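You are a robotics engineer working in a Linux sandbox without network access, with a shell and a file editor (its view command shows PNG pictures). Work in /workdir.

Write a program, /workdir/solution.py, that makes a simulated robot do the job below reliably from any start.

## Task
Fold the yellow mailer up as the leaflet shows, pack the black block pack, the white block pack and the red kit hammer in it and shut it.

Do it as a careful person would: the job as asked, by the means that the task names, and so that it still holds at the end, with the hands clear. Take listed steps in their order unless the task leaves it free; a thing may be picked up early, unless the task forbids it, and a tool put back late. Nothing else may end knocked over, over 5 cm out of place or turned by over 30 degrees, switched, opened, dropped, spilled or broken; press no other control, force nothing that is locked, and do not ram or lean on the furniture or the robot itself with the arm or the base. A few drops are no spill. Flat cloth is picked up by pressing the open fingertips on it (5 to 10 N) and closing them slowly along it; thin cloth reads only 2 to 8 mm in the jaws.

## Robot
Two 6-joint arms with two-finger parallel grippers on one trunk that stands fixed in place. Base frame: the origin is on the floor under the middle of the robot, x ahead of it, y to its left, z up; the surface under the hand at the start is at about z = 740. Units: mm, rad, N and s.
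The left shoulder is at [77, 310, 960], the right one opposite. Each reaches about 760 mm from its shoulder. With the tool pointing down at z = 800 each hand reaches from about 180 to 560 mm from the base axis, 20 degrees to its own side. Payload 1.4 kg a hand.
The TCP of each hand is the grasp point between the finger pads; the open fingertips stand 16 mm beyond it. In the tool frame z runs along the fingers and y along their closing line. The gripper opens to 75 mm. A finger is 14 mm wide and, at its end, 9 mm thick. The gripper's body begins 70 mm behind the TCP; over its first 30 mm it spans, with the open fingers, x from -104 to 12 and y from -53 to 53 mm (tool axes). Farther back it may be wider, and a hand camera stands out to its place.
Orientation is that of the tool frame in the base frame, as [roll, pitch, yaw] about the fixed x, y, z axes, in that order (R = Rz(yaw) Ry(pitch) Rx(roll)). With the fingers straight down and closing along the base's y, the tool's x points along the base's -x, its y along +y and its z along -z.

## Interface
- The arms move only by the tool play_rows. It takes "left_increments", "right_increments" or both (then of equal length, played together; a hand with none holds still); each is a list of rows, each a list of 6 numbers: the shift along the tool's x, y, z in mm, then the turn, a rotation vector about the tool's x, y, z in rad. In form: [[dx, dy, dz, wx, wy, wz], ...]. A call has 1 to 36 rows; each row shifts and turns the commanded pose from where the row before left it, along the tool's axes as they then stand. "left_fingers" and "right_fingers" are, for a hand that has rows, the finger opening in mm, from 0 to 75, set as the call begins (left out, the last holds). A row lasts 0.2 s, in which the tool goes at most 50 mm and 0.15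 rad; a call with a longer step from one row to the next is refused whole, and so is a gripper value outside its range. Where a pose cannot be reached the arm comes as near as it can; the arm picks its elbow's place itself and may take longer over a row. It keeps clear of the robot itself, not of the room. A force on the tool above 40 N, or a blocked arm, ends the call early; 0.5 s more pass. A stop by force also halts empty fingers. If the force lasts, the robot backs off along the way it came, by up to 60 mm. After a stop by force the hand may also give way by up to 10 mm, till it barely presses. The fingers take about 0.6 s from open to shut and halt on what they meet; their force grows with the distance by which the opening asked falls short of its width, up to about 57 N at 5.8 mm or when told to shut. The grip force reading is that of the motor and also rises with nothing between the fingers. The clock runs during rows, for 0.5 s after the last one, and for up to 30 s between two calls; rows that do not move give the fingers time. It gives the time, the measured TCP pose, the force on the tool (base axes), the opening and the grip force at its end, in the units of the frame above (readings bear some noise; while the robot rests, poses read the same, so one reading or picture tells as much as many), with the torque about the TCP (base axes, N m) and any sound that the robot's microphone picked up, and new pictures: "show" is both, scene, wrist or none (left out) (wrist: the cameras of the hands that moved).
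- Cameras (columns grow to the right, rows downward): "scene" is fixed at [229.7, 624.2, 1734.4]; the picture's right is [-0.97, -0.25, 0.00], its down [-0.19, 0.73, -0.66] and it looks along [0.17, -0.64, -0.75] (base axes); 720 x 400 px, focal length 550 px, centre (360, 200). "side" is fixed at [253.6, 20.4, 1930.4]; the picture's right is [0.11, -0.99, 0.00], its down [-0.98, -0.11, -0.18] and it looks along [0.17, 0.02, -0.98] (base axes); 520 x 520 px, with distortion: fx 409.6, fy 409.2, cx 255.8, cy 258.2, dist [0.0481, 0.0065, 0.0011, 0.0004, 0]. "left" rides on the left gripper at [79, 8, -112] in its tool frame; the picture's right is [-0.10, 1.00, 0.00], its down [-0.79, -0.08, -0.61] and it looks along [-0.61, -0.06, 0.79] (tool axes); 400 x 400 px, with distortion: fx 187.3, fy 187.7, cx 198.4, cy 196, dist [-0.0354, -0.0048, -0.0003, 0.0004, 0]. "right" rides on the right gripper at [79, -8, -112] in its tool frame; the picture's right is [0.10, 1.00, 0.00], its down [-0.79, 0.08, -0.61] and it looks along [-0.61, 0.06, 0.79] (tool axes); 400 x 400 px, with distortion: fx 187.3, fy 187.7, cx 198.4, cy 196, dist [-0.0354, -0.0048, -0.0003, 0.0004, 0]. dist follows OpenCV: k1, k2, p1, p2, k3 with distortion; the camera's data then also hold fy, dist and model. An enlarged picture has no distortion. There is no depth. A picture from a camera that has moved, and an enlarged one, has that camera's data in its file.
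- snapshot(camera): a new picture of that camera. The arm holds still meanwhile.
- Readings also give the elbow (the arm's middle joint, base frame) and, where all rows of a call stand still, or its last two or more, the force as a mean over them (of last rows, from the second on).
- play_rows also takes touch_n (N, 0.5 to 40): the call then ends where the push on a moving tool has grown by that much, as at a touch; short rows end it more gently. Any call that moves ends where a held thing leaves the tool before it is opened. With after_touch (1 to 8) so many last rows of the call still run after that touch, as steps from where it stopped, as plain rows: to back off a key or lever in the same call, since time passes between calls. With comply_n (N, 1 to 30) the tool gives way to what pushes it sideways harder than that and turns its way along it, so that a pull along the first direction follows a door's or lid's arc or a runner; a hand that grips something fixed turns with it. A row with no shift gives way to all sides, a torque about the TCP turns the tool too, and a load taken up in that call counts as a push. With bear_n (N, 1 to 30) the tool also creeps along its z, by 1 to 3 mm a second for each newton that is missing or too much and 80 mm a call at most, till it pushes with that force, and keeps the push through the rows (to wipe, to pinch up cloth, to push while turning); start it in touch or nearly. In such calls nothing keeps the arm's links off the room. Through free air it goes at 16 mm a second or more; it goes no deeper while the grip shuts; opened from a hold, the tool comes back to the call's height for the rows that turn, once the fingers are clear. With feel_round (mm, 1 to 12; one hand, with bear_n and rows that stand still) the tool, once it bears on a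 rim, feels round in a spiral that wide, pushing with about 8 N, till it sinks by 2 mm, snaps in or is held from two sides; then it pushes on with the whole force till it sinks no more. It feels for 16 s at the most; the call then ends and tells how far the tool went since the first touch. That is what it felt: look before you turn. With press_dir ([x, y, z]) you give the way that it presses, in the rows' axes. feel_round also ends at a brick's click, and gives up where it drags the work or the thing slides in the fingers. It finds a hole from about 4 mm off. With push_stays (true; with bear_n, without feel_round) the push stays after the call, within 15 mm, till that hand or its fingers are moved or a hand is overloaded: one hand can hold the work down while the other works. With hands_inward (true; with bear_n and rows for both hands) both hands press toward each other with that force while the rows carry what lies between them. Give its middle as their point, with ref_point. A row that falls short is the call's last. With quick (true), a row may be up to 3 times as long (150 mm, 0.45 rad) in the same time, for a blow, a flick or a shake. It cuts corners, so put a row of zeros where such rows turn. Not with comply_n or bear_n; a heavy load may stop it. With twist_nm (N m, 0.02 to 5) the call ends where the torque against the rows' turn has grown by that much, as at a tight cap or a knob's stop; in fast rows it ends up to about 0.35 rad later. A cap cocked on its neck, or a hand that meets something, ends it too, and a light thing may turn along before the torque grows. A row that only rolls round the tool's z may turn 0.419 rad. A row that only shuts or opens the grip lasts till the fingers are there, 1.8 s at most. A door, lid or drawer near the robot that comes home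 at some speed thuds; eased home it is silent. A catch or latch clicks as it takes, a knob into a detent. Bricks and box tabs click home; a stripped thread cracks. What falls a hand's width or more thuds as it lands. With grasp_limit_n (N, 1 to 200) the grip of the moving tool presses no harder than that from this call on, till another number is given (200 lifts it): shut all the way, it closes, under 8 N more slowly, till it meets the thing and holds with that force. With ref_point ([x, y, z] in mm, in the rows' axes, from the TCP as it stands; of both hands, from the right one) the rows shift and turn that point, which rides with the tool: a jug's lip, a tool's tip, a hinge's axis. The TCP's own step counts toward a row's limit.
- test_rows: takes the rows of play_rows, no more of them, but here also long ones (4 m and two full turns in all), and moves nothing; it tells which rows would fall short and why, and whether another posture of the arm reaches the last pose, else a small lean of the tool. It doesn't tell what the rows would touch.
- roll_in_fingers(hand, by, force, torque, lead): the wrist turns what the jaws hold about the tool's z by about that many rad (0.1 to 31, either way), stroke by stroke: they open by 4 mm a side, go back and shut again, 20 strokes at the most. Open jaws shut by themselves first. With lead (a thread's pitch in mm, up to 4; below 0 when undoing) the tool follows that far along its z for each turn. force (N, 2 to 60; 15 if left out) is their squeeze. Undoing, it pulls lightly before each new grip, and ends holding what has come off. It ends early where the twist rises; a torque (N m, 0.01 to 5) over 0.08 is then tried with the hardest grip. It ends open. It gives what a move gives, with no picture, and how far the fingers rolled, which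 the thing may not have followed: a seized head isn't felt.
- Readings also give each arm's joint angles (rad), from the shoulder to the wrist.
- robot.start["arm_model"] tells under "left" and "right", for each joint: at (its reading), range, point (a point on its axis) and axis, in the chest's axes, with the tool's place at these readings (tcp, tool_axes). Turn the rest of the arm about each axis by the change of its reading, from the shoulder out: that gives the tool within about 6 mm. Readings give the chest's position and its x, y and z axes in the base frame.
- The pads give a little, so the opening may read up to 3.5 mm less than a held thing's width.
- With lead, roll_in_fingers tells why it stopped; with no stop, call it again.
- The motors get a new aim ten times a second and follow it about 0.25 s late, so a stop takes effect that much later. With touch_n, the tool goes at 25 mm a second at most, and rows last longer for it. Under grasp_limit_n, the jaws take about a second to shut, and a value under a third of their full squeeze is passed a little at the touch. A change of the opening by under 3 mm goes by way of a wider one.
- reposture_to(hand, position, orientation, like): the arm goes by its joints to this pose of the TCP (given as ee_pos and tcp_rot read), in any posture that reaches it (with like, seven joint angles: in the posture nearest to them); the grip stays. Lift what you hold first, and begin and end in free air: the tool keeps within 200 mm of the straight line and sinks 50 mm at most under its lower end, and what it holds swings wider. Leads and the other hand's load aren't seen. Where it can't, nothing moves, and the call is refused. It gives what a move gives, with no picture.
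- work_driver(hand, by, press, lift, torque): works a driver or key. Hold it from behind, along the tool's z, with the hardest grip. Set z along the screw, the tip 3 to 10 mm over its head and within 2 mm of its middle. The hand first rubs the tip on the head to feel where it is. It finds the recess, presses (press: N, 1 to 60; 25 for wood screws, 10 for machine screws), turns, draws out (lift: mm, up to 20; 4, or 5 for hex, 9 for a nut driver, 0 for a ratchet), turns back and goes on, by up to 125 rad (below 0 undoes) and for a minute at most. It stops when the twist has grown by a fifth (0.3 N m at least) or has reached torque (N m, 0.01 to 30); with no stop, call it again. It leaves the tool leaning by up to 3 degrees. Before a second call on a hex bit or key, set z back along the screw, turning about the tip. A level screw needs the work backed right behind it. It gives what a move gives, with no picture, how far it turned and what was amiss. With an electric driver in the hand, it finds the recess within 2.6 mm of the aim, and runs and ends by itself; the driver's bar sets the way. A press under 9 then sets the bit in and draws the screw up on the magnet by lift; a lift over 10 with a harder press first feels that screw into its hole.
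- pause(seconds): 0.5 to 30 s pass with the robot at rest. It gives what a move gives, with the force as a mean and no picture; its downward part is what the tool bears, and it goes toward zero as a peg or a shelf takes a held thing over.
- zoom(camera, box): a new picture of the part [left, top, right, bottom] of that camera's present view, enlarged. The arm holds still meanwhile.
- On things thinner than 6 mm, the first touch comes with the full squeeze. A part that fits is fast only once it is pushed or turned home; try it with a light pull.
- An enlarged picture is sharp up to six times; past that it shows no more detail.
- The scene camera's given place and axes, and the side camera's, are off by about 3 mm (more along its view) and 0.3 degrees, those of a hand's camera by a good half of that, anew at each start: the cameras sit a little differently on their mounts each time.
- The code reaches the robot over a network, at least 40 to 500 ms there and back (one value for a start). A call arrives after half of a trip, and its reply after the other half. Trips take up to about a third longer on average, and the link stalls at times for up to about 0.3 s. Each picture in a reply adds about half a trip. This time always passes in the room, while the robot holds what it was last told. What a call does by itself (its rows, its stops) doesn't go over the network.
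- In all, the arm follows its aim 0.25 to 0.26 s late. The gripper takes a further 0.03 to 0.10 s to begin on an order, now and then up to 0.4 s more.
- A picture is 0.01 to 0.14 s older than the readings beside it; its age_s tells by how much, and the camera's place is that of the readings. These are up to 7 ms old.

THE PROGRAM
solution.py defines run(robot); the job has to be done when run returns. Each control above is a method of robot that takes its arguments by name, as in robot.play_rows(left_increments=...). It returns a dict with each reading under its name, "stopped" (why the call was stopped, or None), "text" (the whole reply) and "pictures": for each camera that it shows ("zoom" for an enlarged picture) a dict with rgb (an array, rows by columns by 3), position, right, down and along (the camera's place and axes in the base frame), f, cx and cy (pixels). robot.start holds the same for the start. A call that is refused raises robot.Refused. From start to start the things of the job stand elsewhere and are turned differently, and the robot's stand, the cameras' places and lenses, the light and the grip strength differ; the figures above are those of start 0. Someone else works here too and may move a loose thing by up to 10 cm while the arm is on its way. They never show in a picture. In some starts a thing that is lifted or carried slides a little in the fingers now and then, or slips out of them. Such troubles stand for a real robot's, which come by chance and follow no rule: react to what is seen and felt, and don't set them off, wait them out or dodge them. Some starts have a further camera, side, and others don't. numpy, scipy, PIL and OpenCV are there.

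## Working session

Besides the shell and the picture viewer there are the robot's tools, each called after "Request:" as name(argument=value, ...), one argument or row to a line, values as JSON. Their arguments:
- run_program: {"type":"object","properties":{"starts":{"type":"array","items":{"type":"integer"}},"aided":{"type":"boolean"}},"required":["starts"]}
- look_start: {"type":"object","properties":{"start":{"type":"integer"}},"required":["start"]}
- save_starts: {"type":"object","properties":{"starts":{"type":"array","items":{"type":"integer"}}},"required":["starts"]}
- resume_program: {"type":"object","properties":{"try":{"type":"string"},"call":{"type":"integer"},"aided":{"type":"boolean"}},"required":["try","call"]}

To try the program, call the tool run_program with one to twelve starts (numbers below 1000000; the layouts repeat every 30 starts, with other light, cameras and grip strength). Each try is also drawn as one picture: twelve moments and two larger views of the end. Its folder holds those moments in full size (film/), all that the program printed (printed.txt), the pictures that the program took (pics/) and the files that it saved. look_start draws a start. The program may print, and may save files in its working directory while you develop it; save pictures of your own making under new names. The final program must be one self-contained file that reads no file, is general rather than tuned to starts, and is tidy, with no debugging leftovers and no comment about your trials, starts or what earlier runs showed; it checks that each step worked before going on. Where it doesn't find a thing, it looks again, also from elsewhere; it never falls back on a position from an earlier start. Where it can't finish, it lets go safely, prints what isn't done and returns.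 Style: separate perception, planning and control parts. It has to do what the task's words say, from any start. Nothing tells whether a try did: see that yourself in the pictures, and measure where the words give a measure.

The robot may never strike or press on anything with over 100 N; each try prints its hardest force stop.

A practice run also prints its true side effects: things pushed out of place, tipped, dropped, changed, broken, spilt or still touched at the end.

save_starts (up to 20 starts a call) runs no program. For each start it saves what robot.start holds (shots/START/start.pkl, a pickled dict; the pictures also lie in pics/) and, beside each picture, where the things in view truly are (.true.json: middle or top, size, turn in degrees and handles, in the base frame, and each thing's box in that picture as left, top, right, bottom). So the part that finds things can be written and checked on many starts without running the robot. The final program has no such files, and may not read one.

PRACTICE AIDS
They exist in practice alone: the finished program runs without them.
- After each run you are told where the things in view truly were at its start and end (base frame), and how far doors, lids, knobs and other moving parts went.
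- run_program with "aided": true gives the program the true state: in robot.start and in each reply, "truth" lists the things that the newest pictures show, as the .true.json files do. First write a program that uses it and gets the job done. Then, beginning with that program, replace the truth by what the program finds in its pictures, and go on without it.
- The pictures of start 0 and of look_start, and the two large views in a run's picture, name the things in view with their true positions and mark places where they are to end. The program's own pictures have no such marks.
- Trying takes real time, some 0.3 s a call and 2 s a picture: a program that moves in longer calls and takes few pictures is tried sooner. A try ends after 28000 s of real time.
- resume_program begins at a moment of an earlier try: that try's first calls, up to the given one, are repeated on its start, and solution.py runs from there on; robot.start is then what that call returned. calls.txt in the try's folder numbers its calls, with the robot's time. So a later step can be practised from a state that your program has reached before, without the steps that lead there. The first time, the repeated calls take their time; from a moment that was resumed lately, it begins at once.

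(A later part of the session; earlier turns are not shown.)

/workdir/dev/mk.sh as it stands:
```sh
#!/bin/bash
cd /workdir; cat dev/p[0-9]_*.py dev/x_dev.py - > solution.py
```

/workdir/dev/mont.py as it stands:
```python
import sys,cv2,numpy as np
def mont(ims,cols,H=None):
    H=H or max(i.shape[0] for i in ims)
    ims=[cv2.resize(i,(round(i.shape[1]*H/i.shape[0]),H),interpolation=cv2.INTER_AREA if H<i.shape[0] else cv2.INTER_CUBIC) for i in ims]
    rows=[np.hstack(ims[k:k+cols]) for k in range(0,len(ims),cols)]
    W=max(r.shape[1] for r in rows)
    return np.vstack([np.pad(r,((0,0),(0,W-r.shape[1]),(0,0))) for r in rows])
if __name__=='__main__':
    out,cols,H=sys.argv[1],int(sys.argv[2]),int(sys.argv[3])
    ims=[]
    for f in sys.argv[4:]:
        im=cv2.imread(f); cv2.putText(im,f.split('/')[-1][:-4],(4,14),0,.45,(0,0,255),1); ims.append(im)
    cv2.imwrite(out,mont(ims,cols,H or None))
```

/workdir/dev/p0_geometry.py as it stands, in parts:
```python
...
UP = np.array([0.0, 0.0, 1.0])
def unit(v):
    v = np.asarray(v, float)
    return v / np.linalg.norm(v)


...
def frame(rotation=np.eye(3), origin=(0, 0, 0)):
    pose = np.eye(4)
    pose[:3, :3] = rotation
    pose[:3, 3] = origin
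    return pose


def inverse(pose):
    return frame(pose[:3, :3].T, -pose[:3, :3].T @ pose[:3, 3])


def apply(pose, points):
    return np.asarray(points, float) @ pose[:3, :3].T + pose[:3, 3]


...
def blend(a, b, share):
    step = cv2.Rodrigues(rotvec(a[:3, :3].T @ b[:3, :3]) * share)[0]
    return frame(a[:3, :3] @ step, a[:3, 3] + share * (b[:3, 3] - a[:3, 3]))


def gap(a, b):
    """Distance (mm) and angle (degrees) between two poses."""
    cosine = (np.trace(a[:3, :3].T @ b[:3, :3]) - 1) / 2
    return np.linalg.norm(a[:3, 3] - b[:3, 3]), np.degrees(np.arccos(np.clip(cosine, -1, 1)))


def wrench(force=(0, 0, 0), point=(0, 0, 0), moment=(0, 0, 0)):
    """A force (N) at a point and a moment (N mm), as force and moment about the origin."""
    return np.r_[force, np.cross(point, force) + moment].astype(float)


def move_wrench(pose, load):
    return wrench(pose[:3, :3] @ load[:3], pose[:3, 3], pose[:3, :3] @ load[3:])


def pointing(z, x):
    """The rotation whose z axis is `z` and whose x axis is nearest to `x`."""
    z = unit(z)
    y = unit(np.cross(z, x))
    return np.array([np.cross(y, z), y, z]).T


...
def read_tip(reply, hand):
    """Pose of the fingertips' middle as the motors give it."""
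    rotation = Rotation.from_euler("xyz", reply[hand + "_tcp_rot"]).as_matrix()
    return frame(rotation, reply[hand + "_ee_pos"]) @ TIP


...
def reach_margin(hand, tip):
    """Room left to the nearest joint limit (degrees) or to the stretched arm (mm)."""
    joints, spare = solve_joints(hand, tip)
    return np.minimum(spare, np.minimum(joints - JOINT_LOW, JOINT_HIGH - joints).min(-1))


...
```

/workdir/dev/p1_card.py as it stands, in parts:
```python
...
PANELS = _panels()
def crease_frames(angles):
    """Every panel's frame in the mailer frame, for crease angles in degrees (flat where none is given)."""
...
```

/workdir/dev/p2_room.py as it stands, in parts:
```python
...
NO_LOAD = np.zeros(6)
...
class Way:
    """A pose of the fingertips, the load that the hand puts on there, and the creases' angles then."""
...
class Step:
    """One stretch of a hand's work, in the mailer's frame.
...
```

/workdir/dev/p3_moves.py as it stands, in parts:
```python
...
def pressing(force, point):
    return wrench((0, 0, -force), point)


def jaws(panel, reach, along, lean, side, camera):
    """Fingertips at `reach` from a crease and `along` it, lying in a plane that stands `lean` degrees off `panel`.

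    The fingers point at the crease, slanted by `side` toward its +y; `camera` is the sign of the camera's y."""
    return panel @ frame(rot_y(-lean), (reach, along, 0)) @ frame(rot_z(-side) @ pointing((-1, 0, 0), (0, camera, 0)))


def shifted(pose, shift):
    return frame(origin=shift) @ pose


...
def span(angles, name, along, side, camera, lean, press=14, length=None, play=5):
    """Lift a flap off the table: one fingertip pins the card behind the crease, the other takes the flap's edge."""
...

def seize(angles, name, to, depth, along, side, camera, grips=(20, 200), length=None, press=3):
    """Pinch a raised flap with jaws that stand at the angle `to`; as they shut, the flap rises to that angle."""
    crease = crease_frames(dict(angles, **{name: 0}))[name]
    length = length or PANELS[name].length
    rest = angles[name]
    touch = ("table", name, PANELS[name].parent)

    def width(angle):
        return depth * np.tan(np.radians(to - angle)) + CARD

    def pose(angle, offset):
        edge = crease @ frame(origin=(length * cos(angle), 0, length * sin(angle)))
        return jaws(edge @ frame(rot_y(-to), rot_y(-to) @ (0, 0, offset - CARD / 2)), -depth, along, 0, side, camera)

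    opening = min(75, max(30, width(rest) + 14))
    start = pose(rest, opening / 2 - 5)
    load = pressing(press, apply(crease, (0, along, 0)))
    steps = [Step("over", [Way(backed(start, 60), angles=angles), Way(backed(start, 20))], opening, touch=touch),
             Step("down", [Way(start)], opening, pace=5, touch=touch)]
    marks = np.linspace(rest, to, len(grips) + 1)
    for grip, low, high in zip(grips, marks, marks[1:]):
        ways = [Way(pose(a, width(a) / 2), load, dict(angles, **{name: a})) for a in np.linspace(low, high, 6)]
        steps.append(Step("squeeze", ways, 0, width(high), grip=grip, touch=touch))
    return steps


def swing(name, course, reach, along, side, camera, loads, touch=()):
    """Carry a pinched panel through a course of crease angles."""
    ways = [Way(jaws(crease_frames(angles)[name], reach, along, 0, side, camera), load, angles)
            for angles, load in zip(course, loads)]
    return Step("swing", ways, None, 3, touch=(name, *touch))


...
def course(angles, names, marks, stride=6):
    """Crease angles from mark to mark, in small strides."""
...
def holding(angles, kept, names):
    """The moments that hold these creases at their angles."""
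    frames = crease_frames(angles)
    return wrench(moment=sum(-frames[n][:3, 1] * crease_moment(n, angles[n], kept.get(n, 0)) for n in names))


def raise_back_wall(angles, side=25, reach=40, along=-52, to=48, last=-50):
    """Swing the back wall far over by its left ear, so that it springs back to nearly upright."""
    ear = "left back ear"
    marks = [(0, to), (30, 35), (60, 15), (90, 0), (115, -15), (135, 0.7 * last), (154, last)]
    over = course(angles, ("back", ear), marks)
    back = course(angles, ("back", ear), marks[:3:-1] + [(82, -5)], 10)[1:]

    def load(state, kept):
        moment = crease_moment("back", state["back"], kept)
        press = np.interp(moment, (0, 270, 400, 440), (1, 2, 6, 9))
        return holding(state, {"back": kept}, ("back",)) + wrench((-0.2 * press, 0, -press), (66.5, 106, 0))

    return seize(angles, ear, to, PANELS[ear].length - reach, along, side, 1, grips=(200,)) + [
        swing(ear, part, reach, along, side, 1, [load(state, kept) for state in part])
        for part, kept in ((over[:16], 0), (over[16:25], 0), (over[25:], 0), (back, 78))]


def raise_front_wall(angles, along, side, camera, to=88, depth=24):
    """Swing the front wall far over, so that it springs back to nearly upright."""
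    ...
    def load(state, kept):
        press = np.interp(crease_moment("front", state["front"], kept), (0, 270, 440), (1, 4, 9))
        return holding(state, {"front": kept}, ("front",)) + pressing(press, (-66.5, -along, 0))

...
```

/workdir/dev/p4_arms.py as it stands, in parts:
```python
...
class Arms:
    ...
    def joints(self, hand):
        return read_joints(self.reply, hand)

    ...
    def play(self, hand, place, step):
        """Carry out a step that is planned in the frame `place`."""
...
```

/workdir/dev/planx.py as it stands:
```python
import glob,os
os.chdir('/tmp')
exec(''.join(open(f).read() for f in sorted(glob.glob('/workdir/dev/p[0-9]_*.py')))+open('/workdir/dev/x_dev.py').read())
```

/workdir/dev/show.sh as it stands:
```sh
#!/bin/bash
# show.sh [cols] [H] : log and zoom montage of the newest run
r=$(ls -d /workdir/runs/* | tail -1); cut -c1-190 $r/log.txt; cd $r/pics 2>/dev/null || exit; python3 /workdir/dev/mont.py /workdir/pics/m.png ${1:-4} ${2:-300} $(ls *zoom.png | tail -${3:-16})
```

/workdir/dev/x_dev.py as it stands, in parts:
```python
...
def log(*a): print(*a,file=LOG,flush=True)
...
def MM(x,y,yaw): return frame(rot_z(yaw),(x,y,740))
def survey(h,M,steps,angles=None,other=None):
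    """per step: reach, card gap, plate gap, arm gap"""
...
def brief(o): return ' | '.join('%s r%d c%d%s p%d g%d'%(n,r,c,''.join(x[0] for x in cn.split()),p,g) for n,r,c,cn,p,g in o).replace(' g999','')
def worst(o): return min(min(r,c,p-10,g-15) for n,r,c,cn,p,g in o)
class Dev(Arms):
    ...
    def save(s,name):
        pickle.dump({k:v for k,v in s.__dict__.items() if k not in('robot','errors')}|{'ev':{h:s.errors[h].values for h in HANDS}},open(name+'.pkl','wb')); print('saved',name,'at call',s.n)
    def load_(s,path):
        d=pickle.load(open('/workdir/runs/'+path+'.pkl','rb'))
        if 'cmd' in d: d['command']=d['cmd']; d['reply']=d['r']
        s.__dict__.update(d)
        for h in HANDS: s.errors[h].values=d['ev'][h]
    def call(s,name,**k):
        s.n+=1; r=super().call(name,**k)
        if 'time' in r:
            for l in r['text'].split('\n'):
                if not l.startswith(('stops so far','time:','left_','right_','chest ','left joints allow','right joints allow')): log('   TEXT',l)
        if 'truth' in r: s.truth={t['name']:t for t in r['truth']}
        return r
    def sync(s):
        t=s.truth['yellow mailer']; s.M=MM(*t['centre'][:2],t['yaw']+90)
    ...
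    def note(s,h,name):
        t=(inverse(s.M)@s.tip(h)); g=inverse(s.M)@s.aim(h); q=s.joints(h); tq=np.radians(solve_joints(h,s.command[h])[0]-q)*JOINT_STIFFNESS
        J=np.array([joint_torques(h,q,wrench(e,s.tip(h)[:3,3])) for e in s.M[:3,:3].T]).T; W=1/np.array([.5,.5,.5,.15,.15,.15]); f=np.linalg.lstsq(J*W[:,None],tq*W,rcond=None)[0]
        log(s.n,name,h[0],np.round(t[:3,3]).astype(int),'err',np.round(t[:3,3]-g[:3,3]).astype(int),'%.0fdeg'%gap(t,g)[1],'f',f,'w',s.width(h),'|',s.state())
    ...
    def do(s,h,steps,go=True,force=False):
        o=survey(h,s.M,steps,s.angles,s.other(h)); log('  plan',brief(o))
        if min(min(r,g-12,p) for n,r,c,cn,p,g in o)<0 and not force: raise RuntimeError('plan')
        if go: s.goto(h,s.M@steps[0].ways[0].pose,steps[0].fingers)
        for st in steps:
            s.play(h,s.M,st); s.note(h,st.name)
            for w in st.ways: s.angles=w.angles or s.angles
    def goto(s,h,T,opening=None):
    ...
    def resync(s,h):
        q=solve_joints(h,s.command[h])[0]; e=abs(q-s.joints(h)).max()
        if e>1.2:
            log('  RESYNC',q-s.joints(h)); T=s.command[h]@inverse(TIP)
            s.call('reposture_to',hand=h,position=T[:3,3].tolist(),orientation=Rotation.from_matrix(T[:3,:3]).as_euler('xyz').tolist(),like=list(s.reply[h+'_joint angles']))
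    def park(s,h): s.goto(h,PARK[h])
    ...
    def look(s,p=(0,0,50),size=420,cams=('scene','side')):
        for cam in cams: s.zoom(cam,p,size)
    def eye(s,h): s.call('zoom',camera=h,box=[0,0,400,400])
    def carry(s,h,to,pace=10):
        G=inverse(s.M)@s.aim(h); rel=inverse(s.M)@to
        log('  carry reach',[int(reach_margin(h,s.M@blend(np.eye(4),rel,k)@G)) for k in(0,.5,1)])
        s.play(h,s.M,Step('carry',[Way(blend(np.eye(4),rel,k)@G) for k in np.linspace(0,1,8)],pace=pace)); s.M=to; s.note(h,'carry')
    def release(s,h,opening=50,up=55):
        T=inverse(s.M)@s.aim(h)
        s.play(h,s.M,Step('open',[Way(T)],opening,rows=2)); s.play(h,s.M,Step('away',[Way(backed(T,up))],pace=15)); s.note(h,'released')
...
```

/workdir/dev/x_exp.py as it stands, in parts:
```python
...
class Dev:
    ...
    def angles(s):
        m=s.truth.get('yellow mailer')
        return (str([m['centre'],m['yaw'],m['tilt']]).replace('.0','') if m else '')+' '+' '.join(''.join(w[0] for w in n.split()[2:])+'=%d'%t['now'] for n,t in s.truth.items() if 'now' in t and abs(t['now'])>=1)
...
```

```bash
cd /workdir
cat > /tmp/t.py <<'E'
exec(open('/workdir/dev/planx.py').read())
def lift(angles,along,side,cam):
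    st=seize(angles,'front',68,17,along,side,cam,(24,200)); c=course(angles,('front',),[68,100])
    return st+[swing('front',c,71.2-17,along,side,cam,[NO_LOAD]*len(c))]
M0=MM(410,-214,-8); MA=MM(425,-245,24)
def best(h,Ms,f,opts,n=3):
    res=[]
    for o in opts:
        st=f(*o); P=np.array([w.pose for s in st for w in s.ways])
        if min(min(reach_margin(h,M@P)) for M in Ms)<0: continue
        s=sum((survey(h,M,st) for M in Ms),[]); res.append((int(worst(s)),o,brief([min(s,key=lambda x:min(x[1],x[2],x[4]-10))])))
    print(h,sorted(res)[::-1][:n])
import itertools as it
best('right',[M0],lambda a,s,c:span({},'front',a,s,c,42),it.product((-60,-30,30,60),(-15,0,15),(1,-1)))
best('right',[M0,MA],lambda a,s,c:lift({'front':16},a,s,c),it.product((-60,-30,30,60),(-15,0,15),(1,-1)))
for M in (MA,MM(415,-235,20),MM(415,-235,28)):
  best('left',[M],lambda a,s,c:raise_front_wall({'front':48},a,s,c),it.product((-60,-40,-20),(25,30,35,40),(-1,)))
  best('left',[M],lambda s,t:raise_back_wall({'front':78,'left back ear':21},s,to=t),it.product((22,25,28),(42,48,55)))
E
time python3 /tmp/t.py
```

```text
right [(16, (30, -15, -1), 'open r16 c37ro p106'), (15, (60, -15, -1), 'open r15 c37ro p101'), (13, (30, -15, 1), 'open r13 c55f p106')]
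right [(9, (30, 15, 1), 'over r9 c42lfe p27'), (8, (60, 15, 1), 'squeeze r8 c25f p54'), (4, (30, -15, -1), 'over r4 c25rfe p14')]
left [(8, (-60, 40, -1), 'swing r24 c8lo p141'), (7, (-40, 40, -1), 'swing r7 c8f p149')]
left [(3, (25, 48), 'squeeze r15 c3t p221'), (0, (25, 42), 'squeeze r31 c0t p216'), (0, (22, 55), 'swing r40 c0t p117')]
left [(8, (-60, 40, -1), 'swing r18 c8lo p145'), (3, (-40, 40, -1), 'swing r3 c8f p152')]
left [(0, (25, 42), 'squeeze r14 c0t p225'), (0, (22, 48), 'swing r35 c0t p118'), (0, (22, 42), 'swing r35 c0t p118')]
left [(10, (-40, 35, -1), 'swing r14 c10f p137'), (10, (-60, 35, -1), 'swing r26 c10f p128'), (8, (-20, 40, -1), 'swing r18 c8f p137')]
left [(6, (25, 55), 'swing r43 c6lw p95'), (3, (25, 48), 'squeeze r43 c3t p192'), (0, (28, 55), 'swing r23 c0lw p119')]
real	0m23.014s
user	0m14.431s
sys	0m0.502s
```

```bash
cd /workdir; cat >> dev/p3_moves.py <<'E'


def lift_front_wall(angles, along, side, camera, depth=17):
    """Pinch the front wall and stand it up."""
    rising = course(angles, ("front",), [68, 100])
    loads = [holding(state, {"front": 0}, ("front",)) + pressing(3, (-66.5, -along, 0)) for state in rising]
    return seize(angles, "front", 68, depth, along, side, camera, (24, 200)) + [
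        swing("front", rising, PANELS["front"].length - depth, along, side, camera, loads)]
E
python3 - <<'E'
s=open('dev/x_dev.py').read()
s=s.replace("    def release(",'''    def drag(s,h,xy,f=9,at=(0,0)):
        G=frame(pointing((0,0,-1),s.M[:3,:3].T@(-1,0,0)),(*at,3)); d=s.M[:3,:3].T@np.r_[xy-s.M[:2,3],0]; t=('table',*PANELS)
        s.do(h,[Step('over',[Way(shifted(G,60*UP)),Way(shifted(G,10*UP))],0,touch=t),Step('press',[Way(G),Way(G,pressing(f,G[:3,3]))],0,pace=3,touch=t),
           Step('drag',[Way(shifted(G,k*d),wrench(unit(d)*.33*(f+1)-f*UP,G[:3,3]+k*d)) for k in(0,1)],0,pace=8,touch=t),Step('off',[Way(shifted(G,d),pressing(f/2,G[:3,3]+d)),Way(shifted(G,d)),Way(shifted(G,d+50*UP))],0,touch=t)]); s.sync()
    def release(''')
s=s.replace("s.play(h,s.M,Step('carry',[Way(blend(np.eye(4),rel,k)@G) for k in np.linspace(0,1,8)],pace=pace))","L=move_wrench(inverse(s.M),s.load[h]); s.play(h,s.M,Step('carry',[Way(blend(np.eye(4),rel,k)@G,move_wrench(blend(np.eye(4),rel,k),L)) for k in np.linspace(0,1,8)],pace=pace))")
open('dev/x_dev.py','w').write(s)
E
dev/mk.sh <<'E'
def run(robot):
    d=Dev(robot); d.load_('005_start0/cal'); d.sync(); e='left back ear'
    d.drag('right',(410,-220))
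    d.do('right',span({},'front',30,-15,-1,42)); d.sync()
    st=lift_front_wall(d.angles,30,15,1); st[-1].ways+=[Way(jaws(crease_frames({'front':a})['front'],54.2,30,0,15,1),angles={'front':a}) for a in(80,62)]
    d.do('right',st); d.carry('right',MM(415,-235,28)); d.release('right'); d.sync(); d.angles['front']=48; d.park('right'); d.save('carried')
    d.do('left',raise_front_wall(d.angles,-50,35,-1)); d.release('left'); d.sync(); d.angles['front']=78; d.park('left'); d.save('front')
    d.do('right',span(d.angles,e,-35,-15,1,52)); d.park('right'); d.sync(); d.save('spanned')
    d.do('left',raise_back_wall(d.angles,to=52)); d.release('left'); d.park('left'); d.look(); d.save('back')
E
```

```text
(no output)
```

Request:
resume_program(
  try="005_start0",
  call=26,
  aided=true,
)

```text
start 0: the program ran to its end; ended at 207 s after 54 calls; force stops 0; side effects: none; picture: runs/040_start0/film.png
truly, at the start (base frame, mm): yellow mailer middle [382.0, -214.0, 741.0], turned -98.0 degrees; black block pack middle [414.0, 159.0, 756.0], turned -121.0 degrees; yellow mailer inside top [386.0, -214.0, 743.0], turned -98.0 degrees; white block pack middle [490.0, 122.0, 756.0], turned -118.0 degrees; red kit hammer middle [605.0, 65.0, 756.0], turned -26.0 degrees; black two-by-six brick middle [374.0, 441.0, 746.0], turned -91.0 degrees; black two-by-six brick middle [324.0, 438.0, 746.0], turned 92.0 degrees; yellow two-by-two brick middle [423.0, 453.0, 746.0], turned 95.0 degrees; white base plate middle [380.0, 579.0, 742.0], turned -88.0 degrees; black two-by-four brick middle [426.0, 395.0, 746.0], turned 86.0 degrees; yellow mailer front wall middle [282.0, -200.0, 741.0], turned to 0.0 degrees (shut 90.0, open 0.0); black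 two-by-four brick middle [374.0, 364.0, 746.0], turned 88.0 degrees; black two-by-four brick middle [324.0, 362.0, 746.0], turned -90.0 degrees; yellow mailer left front ear middle [302.0, -66.0, 741.0], turned to -0.0 degrees (shut 90.0, open 0.0); yellow mailer left outer wall middle [403.0, -71.0, 741.0], turned to 0.0 degrees (shut 90.0, open 0.0); black two-by-four brick middle [420.0, 329.0, 746.0], turned -88.0 degrees
truly, at the end (base frame, mm): yellow mailer middle [420.0, -282.0, 742.0], turned -59.0 degrees; black block pack middle [414.0, 159.0, 756.0], turned -121.0 degrees; yellow mailer inside top [424.0, -280.0, 743.0], turned -59.0 degrees; white block pack middle [490.0, 122.0, 756.0], turned -117.0 degrees; red kit hammer middle [605.0, 66.0, 756.0], turned -26.0 degrees; yellow mailer right front ear middle [425.0, -437.0, 774.0], turned to -2.0 degrees (shut 90.0, open 0.0); yellow mailer front wall middle [355.0, -321.0, 775.0], turned to 74.2 degrees (shut 90.0, open 0.0); black two-by-four brick middle [324.0, 362.0, 746.0], turned -90.0 degrees; black two-by-four brick middle [420.0, 329.0, 746.0], turned -88.0 degrees; black two-by-four brick middle [374.0, 364.0, 746.0], turned 88.0 degrees; black two-by-four brick middle [426.0, 395.0, 746.0], turned 86.0 degrees; yellow mailer right outer wall middle [495.0, -405.0, 741.0], turned to -0.0 degrees (shut 90.0, open 0.0); yellow mailer right wall top middle [515.0, -438.0, 742.0], turned to 0.0 degrees (shut 90.0, open 0.0); black two-by-six brick middle [324.0, 438.0, 746.0], turned 92.0 degrees; yellow mailer right inner wall middle [535.0, -471.0, 742.0], turned to 0.0 degrees (shut 90.0, open 0.0); black two-by-six brick middle [374.0, 441.0, 746.0], turned -91.0 degrees
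truly, parts that move: yellow mailer front wall turns from 90 (shut) to 0 (open) degrees: 0 at the start, 0 to 142.7 on the way, 74.2 at the end; yellow mailer left front ear turns from 90 (shut) to 0 (open) degrees: -0 at the start, -8.8 to -0 on the way, -1.9 at the end; yellow mailer left outer wall turns from 90 (shut) to 0 (open) degrees: 0 at the start, 0 to 0.8 on the way, 0 at the end; yellow mailer right inner wall turns from 90 (shut) to 0 (open) degrees: 0 at the start, 0 to 0 on the way, 0 at the end; yellow mailer right wall top turns from 90 (shut) to 0 (open) degrees: 0 at the start, 0 to 0 on the way, 0 at the end; yellow mailer right outer wall turns from 90 (shut) to 0 (open) degrees: 0 at the start, -0.6 to 0.9 on the way, -0 at the end; yellow mailer right front ear turns from 90 (shut) to 0 (open) degrees: -0 at the start, -8.7 to -0 on the way, -2 at the end; yellow mailer right back ear turns from 90 (shut) to 0 (open) degrees: 0 at the start, 0 to 1.1 on the way, 1.1 at the end
saved carried at call 48
saved front at call 58
saved spanned at call 66
saved back at call 80
```

```bash
cd /workdir; dev/show.sh | grep -v -e ' over ' | cut -c1-150
```

```text
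29 press r [-1  0  3] err [-1  0  0] 0deg f [-0.  -0.  -8.8] w 0.0 | [382, -214, 741, -8, 0] 
30 drag r [19 -1  3] err [-10   1   0] 2deg f [ 4.  -0.6 -9.1] w 0.0 | [394, -216, 741, -8, 0] 
31 off r [26  1 51] err [-3  3 -2] 1deg f [ 0.4 -0.7  0.8] w 0.0 | [395, -216, 742, -8, 0] 
34 press r [-105  -33    2] err [ 1 -3  1] 1deg f [  0.3   2.5 -17.6] w 74.3 | [395, -216, 741, -8, 0] 
35 close r [-105  -33    3] err [ 1 -3  1] 1deg f [  0.4   2.6 -18. ] w 73.7 | [395, -216, 742, -8, 0] 
36 span r [-98 -33  28] err [-3 -3 -3] 2deg f [ -1.2   0.6 -12. ] w 62.2 | [395, -216, 741, -8, 0] fw=43
37 open r [-94 -30  38] err [-4  0  2] 1deg f [ 0.6 -0.  -0.3] w 74.6 | [396, -216, 742, -8, 0] fw=16
38 away r [-102  -29   83] err [-1  1  0] 0deg f [ 0.3 -0.3  0.4] w 74.6 | [396, -216, 742, -8, 0] fw=16
  TRANSIT 5
41 down r [-117  -28   13] err [-1  2  2] 0deg f [ 2.3 -1.7 -3.9] w 39.0 | [396, -216, 742, -8, 0] fw=16
42 squeeze r [-114  -29   33] err [-5  1 -2] 1deg f [ 1.  -0.8 -3.8] w 12.9 | [396, -216, 741, -8, 0] fw=37
43 squeeze r [-90 -32  51] err [-3 -2  0] 0deg f [ 0.2  0.1 -3.3] w 2.7 | [398, -218, 742, -8, 0] fw=65
44 swing r [-92 -31  51] err [ 0 -1  1] 0deg f [ 0.3 -0.  -0.9] w 2.5 | [399, -219, 741, -8, 0] fw=61
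  carry reach [31, 16, 10]
45 carry r [-93 -35  53] err [-1 -5  3] 2deg f [ 1.5  0.  -2.4] w 2.5 | [422, -242, 742, 26, 0] fw=60
47 released r [-117  -15   95] err [-1  1 -2] 1deg f [-1.2  1.1  2.2] w 50.2 | [423, -242, 741, 26, 0] fw=45
51 down l [-102   51   33] err [-1  1  3] 0deg f [ 0.1 -0.8 -1.1] w 36.9 | [423, -242, 741, 26, 0] fw=45
52 squeeze l [-77  39  52] err [ -8 -11   3] 3deg f [ 0.9  2.5 -1.6] w 2.2 | [420, -257, 742, 24, 0] fw=87
53 swing l [-44  46  40] err [-3 -4 -1] 2deg f [ 0.4  2.4 -4.9] w 2.2 | [423, -247, 741, 23, 0] fw=121
54 swing l [-26  43  25] err [-1 -7  2] 3deg f [ 0.4  1.8 -7.7] w 2.4 | [430, -245, 746, 25, 4] fw=142 lfe=-8 bw=3 rfe=-8
55 swing l [-76  40  54] err [ -3 -10   6] 2deg f [ 0.3  1.6 -0.9] w 2.2 | [425, -251, 743, 26, 1] fw=82 lfe=-2 rfe=-2
57 released l [-78  82  89] err [ 1  0 -4] 0deg f [-0.1  0.6  1.1] w 49.6 | [425, -251, 742, 26, 0] lfe=-2 fw=74 rfe=-2
61 press r [101 142   3] err [-1  2  2] 1deg f [  0.2  -0.2 -14.8] w 65.5 | [425, -251, 742, 26, 0] lfe=-2 fw=74
62 close r [101 143   3] err [0 4 2] 1deg f [  0.2  -0.4 -14.9] w 51.0 | [424, -249, 742, 26, 0] lfe=-2 fw=74
63 span r [100 126  29] err [-1  0 -4] 1deg f [ -0.7   0.5 -11.8] w 51.2 | [424, -249, 742, 26, 0] lbe=51 lfe=-2 fw=74
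64 open r [102 123  44] err [0 3 6] 1deg f [ 0.3 -0.  -1.4] w 75.0 | [424, -250, 742, 26, 0] lbe=20 lfe=-2 fw=74
65 away r [100 133  85] err [-1  0  0] 1deg f [ 0.2 -0.  -0.2] w 75.0 | [424, -250, 742, 26, 0] lbe=20 lfe=-2 fw=74
  RESYNC [-0.   1.3 -2.   0.7 -0.5 -0.2]
70 down l [119 145  16] err [0 2 3] 0deg f [-0.2 -0.8 -0.9] w 29.7 | [424, -250, 742, 26, 0] lbe=20 lfe=-2 rfe=-2
71 squeeze l [119 141  16] err [  1  10 -17] 3deg f [-0.2 -0.7 -0.9] w 0.0 | [420, -280, 742, 31, 0] lbe=20 lfe=-1 rfe=-2
72 swing l [ 64 158  32] err [ -3  12 -21] 4deg f [-0.2  1.6  1.6] w 0.0 | [420, -280, 742, 31, 0] lbe=20 lfe=-1 rfe=-2 fw=74
73 swing l [ 31 180   7] err [-15  41 -48] 11deg f [-0.   0.2  0.5] w 0.0 | [420, -280, 742, 31, 0] lbe=20 lfe=-1 rfe=-2 fw=74
74 swing l [ 15 183   3] err [-18  51 -49] 12deg f [-0.4 -1.  -3.7] w 0.0 | [419, -280, 742, 31, 0] lbe=20 lfe=-1 fw=74 rfe=-2
75 swing l [ 73 151  42] err [ -4   5 -10] 2deg f [0.1 0.6 0.5] w 0.0 | [420, -282, 742, 31, 0] lbe=20 lfe=-1 rfe=-2 fw=74
77 released l [ 85 196  73] err [ 0  0 -2] 0deg f [0.  0.7 0.6] w 50.0 | [420, -282, 742, 31, 0] lbe=20 lfe=-1 rfe=-2 fw=74
```

```bash
cd /workdir; python3 - <<'E'
s=open('dev/p3_moves.py').read()
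s=s.replace('''    opening = min(75, max(30, width(rest) + 14))
    start = pose(rest, opening / 2 - 5)''','''    opening = min(75, max(26, width(rest) + 14))
    start = pose(rest, width(rest) / 2)''')
s=s.replace('''             Step("down", [Way(start)], opening, pace=5, touch=touch)]''','''             Step("down", [Way(start)], opening, pace=5, touch=touch),
             Step("close", [Way(start, load)], 0, width(rest), grip=12, touch=touch, rows=5)]''')
open('dev/p3_moves.py','w').write(s)
s=open('dev/x_dev.py').read()
s=s.replace("e=abs(q-s.joints(h)).max()\n        if e>1.2:","e=gap(s.command[h],read_tip(s.reply,h))\n        if e[0]>8 or e[1]>2:")
s=s.replace("s.play(h,s.M,st); s.note(h,st.name)","s.play(h,s.M,st)\n            if st.name not in('over','press','open','away'): s.note(h,st.name)")
s=s.replace("log('  plan',brief(o))","log('  plan',brief([min(o,key=lambda x:x[i]) for i in(1,2,4,5)]))")
open('dev/x_dev.py','w').write(s)
E
dev/mk.sh <<'E'
def run(robot):
    d=Dev(robot); d.load_('040_start0/front'); d.sync(); e='left back ear'
    d.do('right',span(d.angles,e,-35,-15,1,62)); d.park('right'); d.sync(); d.save('spanned')
    d.do('left',raise_back_wall(d.angles,to=52)); d.release('left'); d.park('left'); d.look(); d.save('back')
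E
```

```text
(no output)
```

Request:
resume_program(
  try="040_start0",
  call=58,
  aided=true,
)

```text
start 0: the program ran to its end; ended at 207 s after 22 calls; force stops 0; side effects: none; picture: runs/041_start0/film.png
truly, at the start (base frame, mm): yellow mailer middle [382.0, -214.0, 741.0], turned -98.0 degrees; black block pack middle [414.0, 159.0, 756.0], turned -121.0 degrees; yellow mailer inside top [386.0, -214.0, 743.0], turned -98.0 degrees; white block pack middle [490.0, 122.0, 756.0], turned -118.0 degrees; red kit hammer middle [605.0, 65.0, 756.0], turned -26.0 degrees; black two-by-six brick middle [374.0, 441.0, 746.0], turned -91.0 degrees; black two-by-six brick middle [324.0, 438.0, 746.0], turned 92.0 degrees; yellow two-by-two brick middle [423.0, 453.0, 746.0], turned 95.0 degrees; white base plate middle [380.0, 579.0, 742.0], turned -88.0 degrees; black two-by-four brick middle [426.0, 395.0, 746.0], turned 86.0 degrees; yellow mailer front wall middle [282.0, -200.0, 741.0], turned to 0.0 degrees (shut 90.0, open 0.0); black two-by-four brick middle [374.0, 364.0, 746.0], turned 88.0 degrees; black two-by-four brick middle [324.0, 362.0, 746.0], turned -90.0 degrees; yellow mailer left front ear middle [302.0, -66.0, 741.0], turned to -0.0 degrees (shut 90.0, open 0.0); yellow mailer left outer wall middle [403.0, -71.0, 741.0], turned to 0.0 degrees (shut 90.0, open 0.0); black two-by-four brick middle [420.0, 329.0, 746.0], turned -88.0 degrees
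truly, at the end (base frame, mm): yellow mailer middle [438.0, -269.0, 742.0], turned -58.0 degrees; black block pack middle [414.0, 159.0, 756.0], turned -121.0 degrees; yellow mailer inside top [442.0, -267.0, 743.0], turned -58.0 degrees; white block pack middle [490.0, 122.0, 756.0], turned -117.0 degrees; red kit hammer middle [605.0, 66.0, 756.0], turned -26.0 degrees; yellow mailer right front ear middle [445.0, -424.0, 774.0], turned to -2.2 degrees (shut 90.0, open 0.0); black two-by-four brick middle [324.0, 362.0, 746.0], turned -90.0 degrees; black two-by-four brick middle [420.0, 329.0, 746.0], turned -88.0 degrees; black two-by-four brick middle [374.0, 364.0, 746.0], turned 88.0 degrees; yellow mailer front wall middle [374.0, -309.0, 776.0], turned to 74.6 degrees (shut 90.0, open 0.0); black two-by-four brick middle [426.0, 395.0, 746.0], turned 86.0 degrees; black two-by-six brick middle [324.0, 438.0, 746.0], turned 92.0 degrees; black two-by-six brick middle [374.0, 441.0, 746.0], turned -91.0 degrees; yellow mailer right outer wall middle [515.0, -391.0, 742.0], turned to -0.0 degrees (shut 90.0, open 0.0); yellow mailer right wall top middle [535.0, -424.0, 742.0], turned to 0.1 degrees (shut 90.0, open 0.0); yellow mailer right inner wall middle [556.0, -456.0, 742.0], turned to 0.0 degrees (shut 90.0, open 0.0)
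truly, parts that move: yellow mailer front wall turns from 90 (shut) to 0 (open) degrees: 0 at the start, 0 to 143.2 on the way, 74.6 at the end; yellow mailer left front ear turns from 90 (shut) to 0 (open) degrees: -0 at the start, -9.7 to -0 on the way, -2.1 at the end; yellow mailer left outer wall turns from 90 (shut) to 0 (open) degrees: 0 at the start, 0 to 0.7 on the way, -0 at the end; yellow mailer right inner wall turns from 90 (shut) to 0 (open) degrees: 0 at the start, 0 to 0 on the way, 0 at the end; yellow mailer right wall top turns from 90 (shut) to 0 (open) degrees: 0 at the start, 0 to 0.1 on the way, 0.1 at the end; yellow mailer right outer wall turns from 90 (shut) to 0 (open) degrees: 0 at the start, -0.4 to 0.9 on the way, -0 at the end; yellow mailer right front ear turns from 90 (shut) to 0 (open) degrees: -0 at the start, -9.7 to -0 on the way, -2.2 at the end; yellow mailer right back ear turns from 90 (shut) to 0 (open) degrees: 0 at the start, 0 to 1 on the way, 1 at the end
saved spanned at call 66
saved back at call 80
```

```bash
cd /workdir; dev/show.sh 2 400| cut -c1-150
```

```text
  plan span r26 c31b p160 g199 | span r26 c31b p160 g199 | press r59 c54lfe p156 g187 | over r49 c60f p156 g172
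62 close r [ 99 144   3] err [-2  4  2] 1deg f [  0.3  -0.5 -15. ] w 46.4 | [426, -250, 742, 26, 0] lfe=-2 fw=74
63 span r [ 99 120  33] err [-3  0 -4] 1deg f [ -0.2   0.5 -12.3] w 46.6 | [426, -250, 742, 26, 0] lbe=61 lfe=-2 fw=74
  plan squeeze r14 c11t p217 g401 | swing r44 c6lw p111 g264 | swing r37 c20lw p100 g246 | swing r37 c20lw p100 g246
69 down l [119 145  20] err [1 1 4] 1deg f [-0.3 -1.  -1.1] w 26.3 | [426, -250, 742, 26, 0] lbe=27 lfe=-2 rfe=-2
70 close l [121 149   8] err [ 2  5 -8] 2deg f [-0.6 -0.2 -2. ] w 6.5 | [430, -253, 742, 28, 0] lbe=13 lfe=-2 rfe=-2
71 squeeze l [119 142  15] err [  0  11 -18] 3deg f [-0.2 -0.6 -0.7] w 0.0 | [438, -268, 742, 32, 0] lbe=20 lfe=-2 rfe=-2
72 swing l [ 62 157  32] err [ -4  11 -22] 4deg f [-0.2  2.7  2.4] w 0.0 | [438, -268, 742, 32, 0] lbe=20 lfe=-2 fw=74 rfe=-2
73 swing l [ 31 180   7] err [-15  41 -47] 11deg f [ 0.  -0.3 -0.2] w 0.0 | [438, -268, 742, 32, 0] lbe=20 lfe=-2 fw=74 rfe=-2
74 swing l [ 19 180   3] err [-15  49 -49] 12deg f [-1.1 -0.4 -2.7] w 0.0 | [438, -269, 742, 32, 0] lbe=20 lfe=-2 fw=74 rfe=-2
75 swing l [ 74 151  43] err [-3  5 -9] 2deg f [-0.1  0.3  0.2] w 0.0 | [438, -269, 742, 32, 0] lbe=20 lfe=-2 fw=74 rfe=-2
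77 released l [ 86 194  73] err [ 1 -1 -2] 0deg f [-0.1  2.1  1.7] w 50.2 | [438, -269, 742, 32, 0] lbe=20 lfe=-2 rfe=-2 fw=74
```

```bash
cd /workdir; sed -i 's/grips=(20, 200), length=None, press=3)/grips=(200,), length=None, press=0)/; s/depth, along, side, camera, (24, 200)) + \[/depth, along, side, camera, (24, 200), press=3) + [/' dev/p3_moves.py; dev/mk.sh <<'E'
def run(robot):
    d=Dev(robot); d.load_('041_start0/spanned'); d.sync(); e='left back ear'
    d.do('left',raise_back_wall(d.angles,to=52)); d.release('left'); d.park('left'); d.look(); d.save('back')
E
```

```text
(no output)
```

Request:
resume_program(
  try="041_start0",
  call=66,
  aided=true,
)

```text
start 0: the program ran to its end; ended at 208 s after 14 calls; force stops 0; side effects: none; picture: runs/042_start0/film.png
truly, at the start (base frame, mm): yellow mailer middle [382.0, -214.0, 741.0], turned -98.0 degrees; black block pack middle [414.0, 159.0, 756.0], turned -121.0 degrees; yellow mailer inside top [386.0, -214.0, 743.0], turned -98.0 degrees; white block pack middle [490.0, 122.0, 756.0], turned -118.0 degrees; red kit hammer middle [605.0, 65.0, 756.0], turned -26.0 degrees; black two-by-six brick middle [374.0, 441.0, 746.0], turned -91.0 degrees; black two-by-six brick middle [324.0, 438.0, 746.0], turned 92.0 degrees; yellow two-by-two brick middle [423.0, 453.0, 746.0], turned 95.0 degrees; white base plate middle [380.0, 579.0, 742.0], turned -88.0 degrees; black two-by-four brick middle [426.0, 395.0, 746.0], turned 86.0 degrees; yellow mailer front wall middle [282.0, -200.0, 741.0], turned to 0.0 degrees (shut 90.0, open 0.0); black two-by-four brick middle [374.0, 364.0, 746.0], turned 88.0 degrees; black two-by-four brick middle [324.0, 362.0, 746.0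], turned -90.0 degrees; yellow mailer left front ear middle [302.0, -66.0, 741.0], turned to -0.0 degrees (shut 90.0, open 0.0); yellow mailer left outer wall middle [403.0, -71.0, 741.0], turned to 0.0 degrees (shut 90.0, open 0.0); black two-by-four brick middle [420.0, 329.0, 746.0], turned -88.0 degrees
truly, at the end (base frame, mm): yellow mailer middle [425.0, -265.0, 742.0], turned -61.0 degrees; black block pack middle [414.0, 159.0, 756.0], turned -121.0 degrees; yellow mailer inside top [429.0, -263.0, 743.0], turned -61.0 degrees; white block pack middle [490.0, 122.0, 756.0], turned -117.0 degrees; red kit hammer middle [605.0, 66.0, 756.0], turned -26.0 degrees; yellow mailer right front ear middle [423.0, -420.0, 774.0], turned to -2.2 degrees (shut 90.0, open 0.0); black two-by-four brick middle [324.0, 362.0, 746.0], turned -90.0 degrees; black two-by-four brick middle [420.0, 329.0, 746.0], turned -88.0 degrees; black two-by-four brick middle [374.0, 364.0, 746.0], turned 88.0 degrees; yellow mailer front wall middle [359.0, -302.0, 775.0], turned to 74.5 degrees (shut 90.0, open 0.0); black two-by-four brick middle [426.0, 395.0, 746.0], turned 86.0 degrees; yellow mailer right outer wall middle [495.0, -391.0, 742.0], turned to 0.0 degrees (shut 90.0, open 0.0); black two-by-six brick middle [324.0, 438.0, 746.0], turned 92.0 degrees; yellow mailer right wall top middle [514.0, -425.0, 742.0], turned to 0.1 degrees (shut 90.0, open 0.0); black two-by-six brick middle [374.0, 441.0, 746.0], turned -91.0 degrees; yellow mailer right inner wall middle [532.0, -458.0, 742.0], turned to 0.0 degrees (shut 90.0, open 0.0)
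truly, parts that move: yellow mailer front wall turns from 90 (shut) to 0 (open) degrees: 0 at the start, 0 to 75 on the way, 74.5 at the end; yellow mailer left front ear turns from 90 (shut) to 0 (open) degrees: -0 at the start, -2.2 to -0 on the way, -2.1 at the end; yellow mailer left outer wall turns from 90 (shut) to 0 (open) degrees: 0 at the start, 0 to 0.1 on the way, 0 at the end; yellow mailer right front ear turns from 90 (shut) to 0 (open) degrees: -2.2 at the start, -2.2 to -2.2 on the way, -2.2 at the end; yellow mailer right wall top turns from 90 (shut) to 0 (open) degrees: 0.1 at the start, 0.1 to 0.1 on the way, 0.1 at the end; yellow mailer right outer wall turns from 90 (shut) to 0 (open) degrees: 0.4 at the start, 0 to 0.4 on the way, 0 at the end; yellow mailer right inner wall turns from 90 (shut) to 0 (open) degrees: 0 at the start, 0 to 0 on the way, 0 at the end; yellow mailer left back ear turns from 90 (shut) to 0 (open) degrees: 0.9 at the start, 0 to 61.5 on the way, 26.9 at the end
saved back at call 80
```

```bash
cd /workdir; dev/show.sh 2 400| cut -c1-150
```

```text
  plan squeeze r14 c11t p217 g388 | swing r44 c6lw p111 g262 | swing r37 c20lw p100 g243 | swing r37 c20lw p100 g243
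69 down l [119 145  20] err [1 1 4] 0deg f [-0.3 -1.  -1. ] w 26.5 | [426, -251, 742, 26, 0] lbe=27 lfe=-2 rfe=-2
70 close l [120 143  21] err [1 0 5] 1deg f [-0.3 -0.7 -1.1] w 0.1 | [425, -264, 742, 29, 0] lbe=26 lfe=-2 rfe=-2
71 squeeze l [120 132  37] err [1 1 4] 1deg f [-0.4 -0.8 -1. ] w 0.1 | [425, -264, 742, 29, 0] lbe=26 lfe=-2 rfe=-2
72 swing l [ 63 157  32] err [ -4  11 -21] 4deg f [-0.2  1.9  1.8] w 0.1 | [425, -264, 742, 29, 0] lbe=26 lfe=-2 fw=74 rfe=-2
73 swing l [ 32 180   8] err [-14  41 -46] 11deg f [-0.1 -0.4 -0.4] w 0.1 | [425, -264, 742, 29, 0] lbe=26 lfe=-2 fw=74 rfe=-2
74 swing l [ 19 181   3] err [-15  49 -48] 12deg f [-1.  -0.7 -3.3] w 0.1 | [425, -264, 742, 29, 0] lbe=26 lfe=-2 fw=74 rfe=-2
75 swing l [ 74 151  42] err [ -3   6 -10] 2deg f [-0.   0.2  0.2] w 0.1 | [425, -265, 742, 29, 0] lbe=26 lfe=-2 fw=74 rfe=-2
77 released l [ 86 194  73] err [ 1 -2 -1] 0deg f [-0.1  2.2  1.5] w 50.1 | [425, -265, 742, 29, 0] lbe=26 lfe=-2 rfe=-2 fw=74
```

```bash
cd /workdir; dev/mk.sh <<'E'
def run(robot):
    d=Dev(robot); d.load_('041_start0/spanned'); d.sync(); e='left back ear'
    st=raise_back_wall(d.angles,to=52)
    d.do('left',st[:2]); d.call('zoom',camera='left',box=[100,100,300,300]); d.look((110,150,20),130)
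    d.do('left',st[2:3],go=False); d.call('zoom',camera='left',box=[100,100,300,300]); d.look((110,150,20),130)
E
```

```text
(no output)
```

Request:
resume_program(
  try="041_start0",
  call=66,
  aided=true,
)

```text
start 0: the program ran to its end; ended at 184 s after 10 calls; force stops 0; side effects: none; picture: runs/043_start0/film.png
truly, at the start (base frame, mm): yellow mailer middle [382.0, -214.0, 741.0], turned -98.0 degrees; black block pack middle [414.0, 159.0, 756.0], turned -121.0 degrees; yellow mailer inside top [386.0, -214.0, 743.0], turned -98.0 degrees; white block pack middle [490.0, 122.0, 756.0], turned -118.0 degrees; red kit hammer middle [605.0, 65.0, 756.0], turned -26.0 degrees; black two-by-six brick middle [374.0, 441.0, 746.0], turned -91.0 degrees; black two-by-six brick middle [324.0, 438.0, 746.0], turned 92.0 degrees; yellow two-by-two brick middle [423.0, 453.0, 746.0], turned 95.0 degrees; white base plate middle [380.0, 579.0, 742.0], turned -88.0 degrees; black two-by-four brick middle [426.0, 395.0, 746.0], turned 86.0 degrees; yellow mailer front wall middle [282.0, -200.0, 741.0], turned to 0.0 degrees (shut 90.0, open 0.0); black two-by-four brick middle [374.0, 364.0, 746.0], turned 88.0 degrees; black two-by-four brick middle [324.0, 362.0, 746.0], turned -90.0 degrees; yellow mailer left front ear middle [302.0, -66.0, 741.0], turned to -0.0 degrees (shut 90.0, open 0.0); yellow mailer left outer wall middle [403.0, -71.0, 741.0], turned to 0.0 degrees (shut 90.0, open 0.0); black two-by-four brick middle [420.0, 329.0, 746.0], turned -88.0 degrees
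truly, at the end (base frame, mm): yellow mailer middle [425.0, -271.0, 742.0], turned -60.0 degrees; black block pack middle [414.0, 159.0, 756.0], turned -121.0 degrees; yellow mailer inside top [429.0, -269.0, 743.0], turned -60.0 degrees; white block pack middle [490.0, 122.0, 756.0], turned -117.0 degrees; red kit hammer middle [605.0, 66.0, 756.0], turned -26.0 degrees; yellow mailer left back ear middle [446.0, -106.0, 754.0], turned to 24.1 degrees (shut 90.0, open 0.0); yellow mailer left lid wing middle [539.0, -62.0, 742.0], turned to 0.6 degrees (shut 90.0, open 0.0); yellow mailer left wall top middle [333.0, -113.0, 742.0], turned to 0.0 degrees (shut 90.0, open 0.0); yellow mailer left outer wall middle [353.0, -147.0, 742.0], turned to 0.0 degrees (shut 90.0, open 0.0); order board middle [526.0, 105.0, 744.0], turned -116.0 degrees; yellow mailer left inner wall middle [314.0, -80.0, 742.0], turned to 0.0 degrees (shut 90.0, open 0.0); yellow mailer lid middle [600.0, -169.0, 742.0], turned to -0.0 degrees (shut 90.0, open 0.0); yellow mailer back wall middle [514.0, -220.0, 742.0], turned to 0.0 degrees (shut 90.0, open 0.0); yellow mailer tuck flap middle [684.0, -120.0, 742.0], turned to 0.0 degrees (shut 90.0, open 0.0); yellow mailer left front ear middle [291.0, -193.0, 774.0], turned to -2.1 degrees (shut 90.0, open 0.0); yellow mailer right front ear middle [427.0, -426.0, 774.0], turned to -2.2 degrees (shut 90.0, open 0.0)
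truly, parts that move: yellow mailer front wall turns from 90 (shut) to 0 (open) degrees: 0 at the start, 0 to 74.8 on the way, 74.8 at the end; yellow mailer left front ear turns from 90 (shut) to 0 (open) degrees: -0 at the start, -2.2 to -0 on the way, -2.1 at the end; yellow mailer left outer wall turns from 90 (shut) to 0 (open) degrees: 0 at the start, 0 to 0.1 on the way, 0 at the end; yellow mailer right front ear turns from 90 (shut) to 0 (open) degrees: -2.2 at the start, -2.2 to -2.2 on the way, -2.2 at the end; yellow mailer right wall top turns from 90 (shut) to 0 (open) degrees: 0.1 at the start, 0.1 to 0.1 on the way, 0.1 at the end; yellow mailer right outer wall turns from 90 (shut) to 0 (open) degrees: 0.1 at the start, 0.1 to 0.1 on the way, 0.1 at the end; yellow mailer right inner wall turns from 90 (shut) to 0 (open) degrees: 0 at the start, 0 to 0 on the way, 0 at the end; yellow mailer left back ear turns from 90 (shut) to 0 (open) degrees: 27 at the start, 24.1 to 27 on the way, 24.1 at the end
```

```bash
cd /workdir; dev/show.sh 3 350| cut -c1-150
```

```text
  plan down r23 c11t p217 g396 | down r23 c11t p217 g396 | down r23 c11t p217 g396 | down r23 c11t p217 g396
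69 down l [119 146  20] err [0 2 4] 0deg f [-0.3 -1.2 -1.1] w 26.5 | [426, -251, 742, 26, 0] lbe=27 lfe=-2 rfe=-2
  plan close r23 c11t p217 g409 | close r23 c11t p217 g409 | close r23 c11t p217 g409 | close r23 c11t p217 g409
73 close l [120 145  16] err [1 1 0] 0deg f [-0.3 -0.4 -0.3] w 0.1 | [425, -271, 742, 30, 0] lbe=24 lfe=-2 rfe=-2
```

View /workdir/pics/m.png

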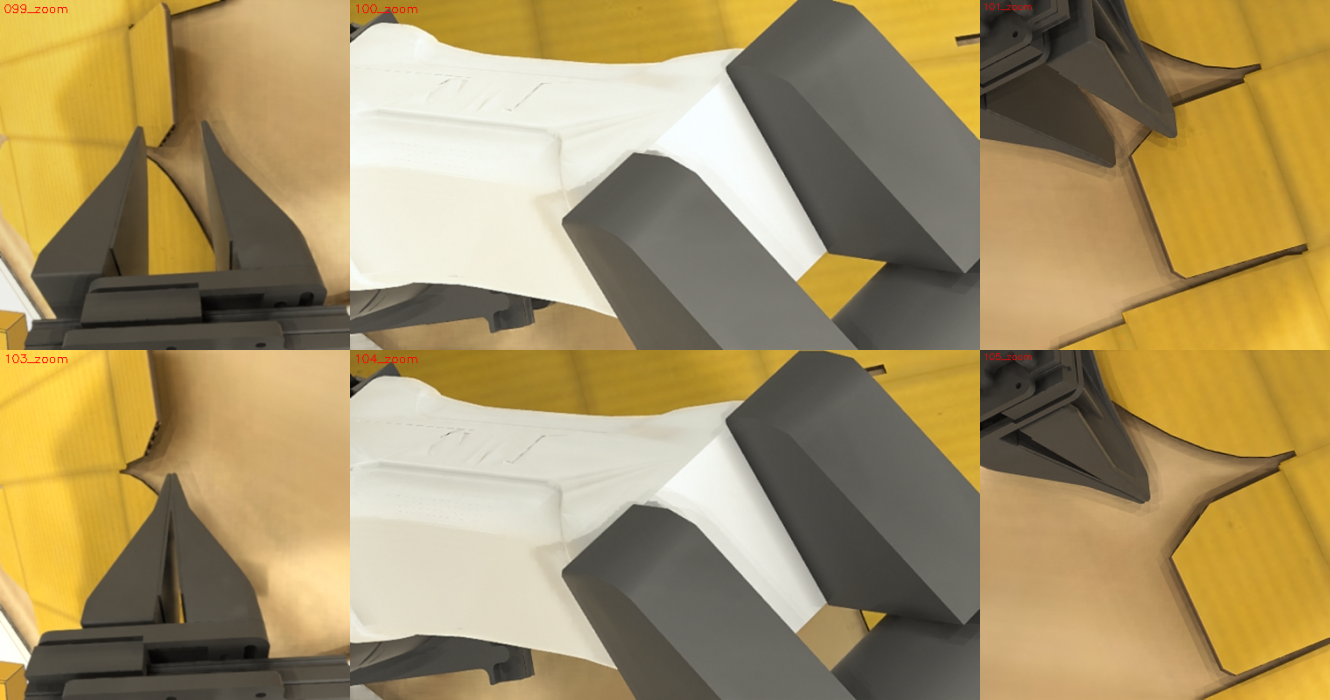

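```bash
cd /workdir
python3 - <<'E'
s=open('dev/p3_moves.py').read()
i=s.index("def lift_front_wall")
s=s[:i]+'''def stand_up(angles, name, along, side, camera, press, depth=17):
    """Pinch a flap that stands a little off the table and fold it past upright; it ends held at its ease."""
    states = course(angles, (name,), [68, 102]) + course(angles, (name,), [102, 60], 14)[1:]
    foot = apply(crease_frames(angles)[name], (0, along, 0))
    loads = [holding(state, {name: 0 if i < 7 else 50}, (name,)) + pressing(press, foot) for i, state in enumerate(states)]
    return seize(angles, name, 68, depth, along, side, camera, (24, 200), press=press) + [
        swing(name, states, PANELS[name].length - depth, along, side, camera, loads)]
'''
open('dev/p3_moves.py','w').write(s)
E
dev/mk.sh <<'E'
def run(robot):
    d=Dev(robot); d.load_('041_start0/spanned'); d.sync(); e='left back ear'
    d.do('right',stand_up(d.angles,e,-28,-15,1,0.5,20)); d.release('right'); d.park('right'); d.sync(); d.angles[e]=50
    d.do('left',raise_back_wall(d.angles,26,40,-50,to=52)); d.release('left'); d.sync(); d.angles.update({'back':76,e:-12}); d.park('left'); d.look(); d.save('back')
E
```

```text
(no output)
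```

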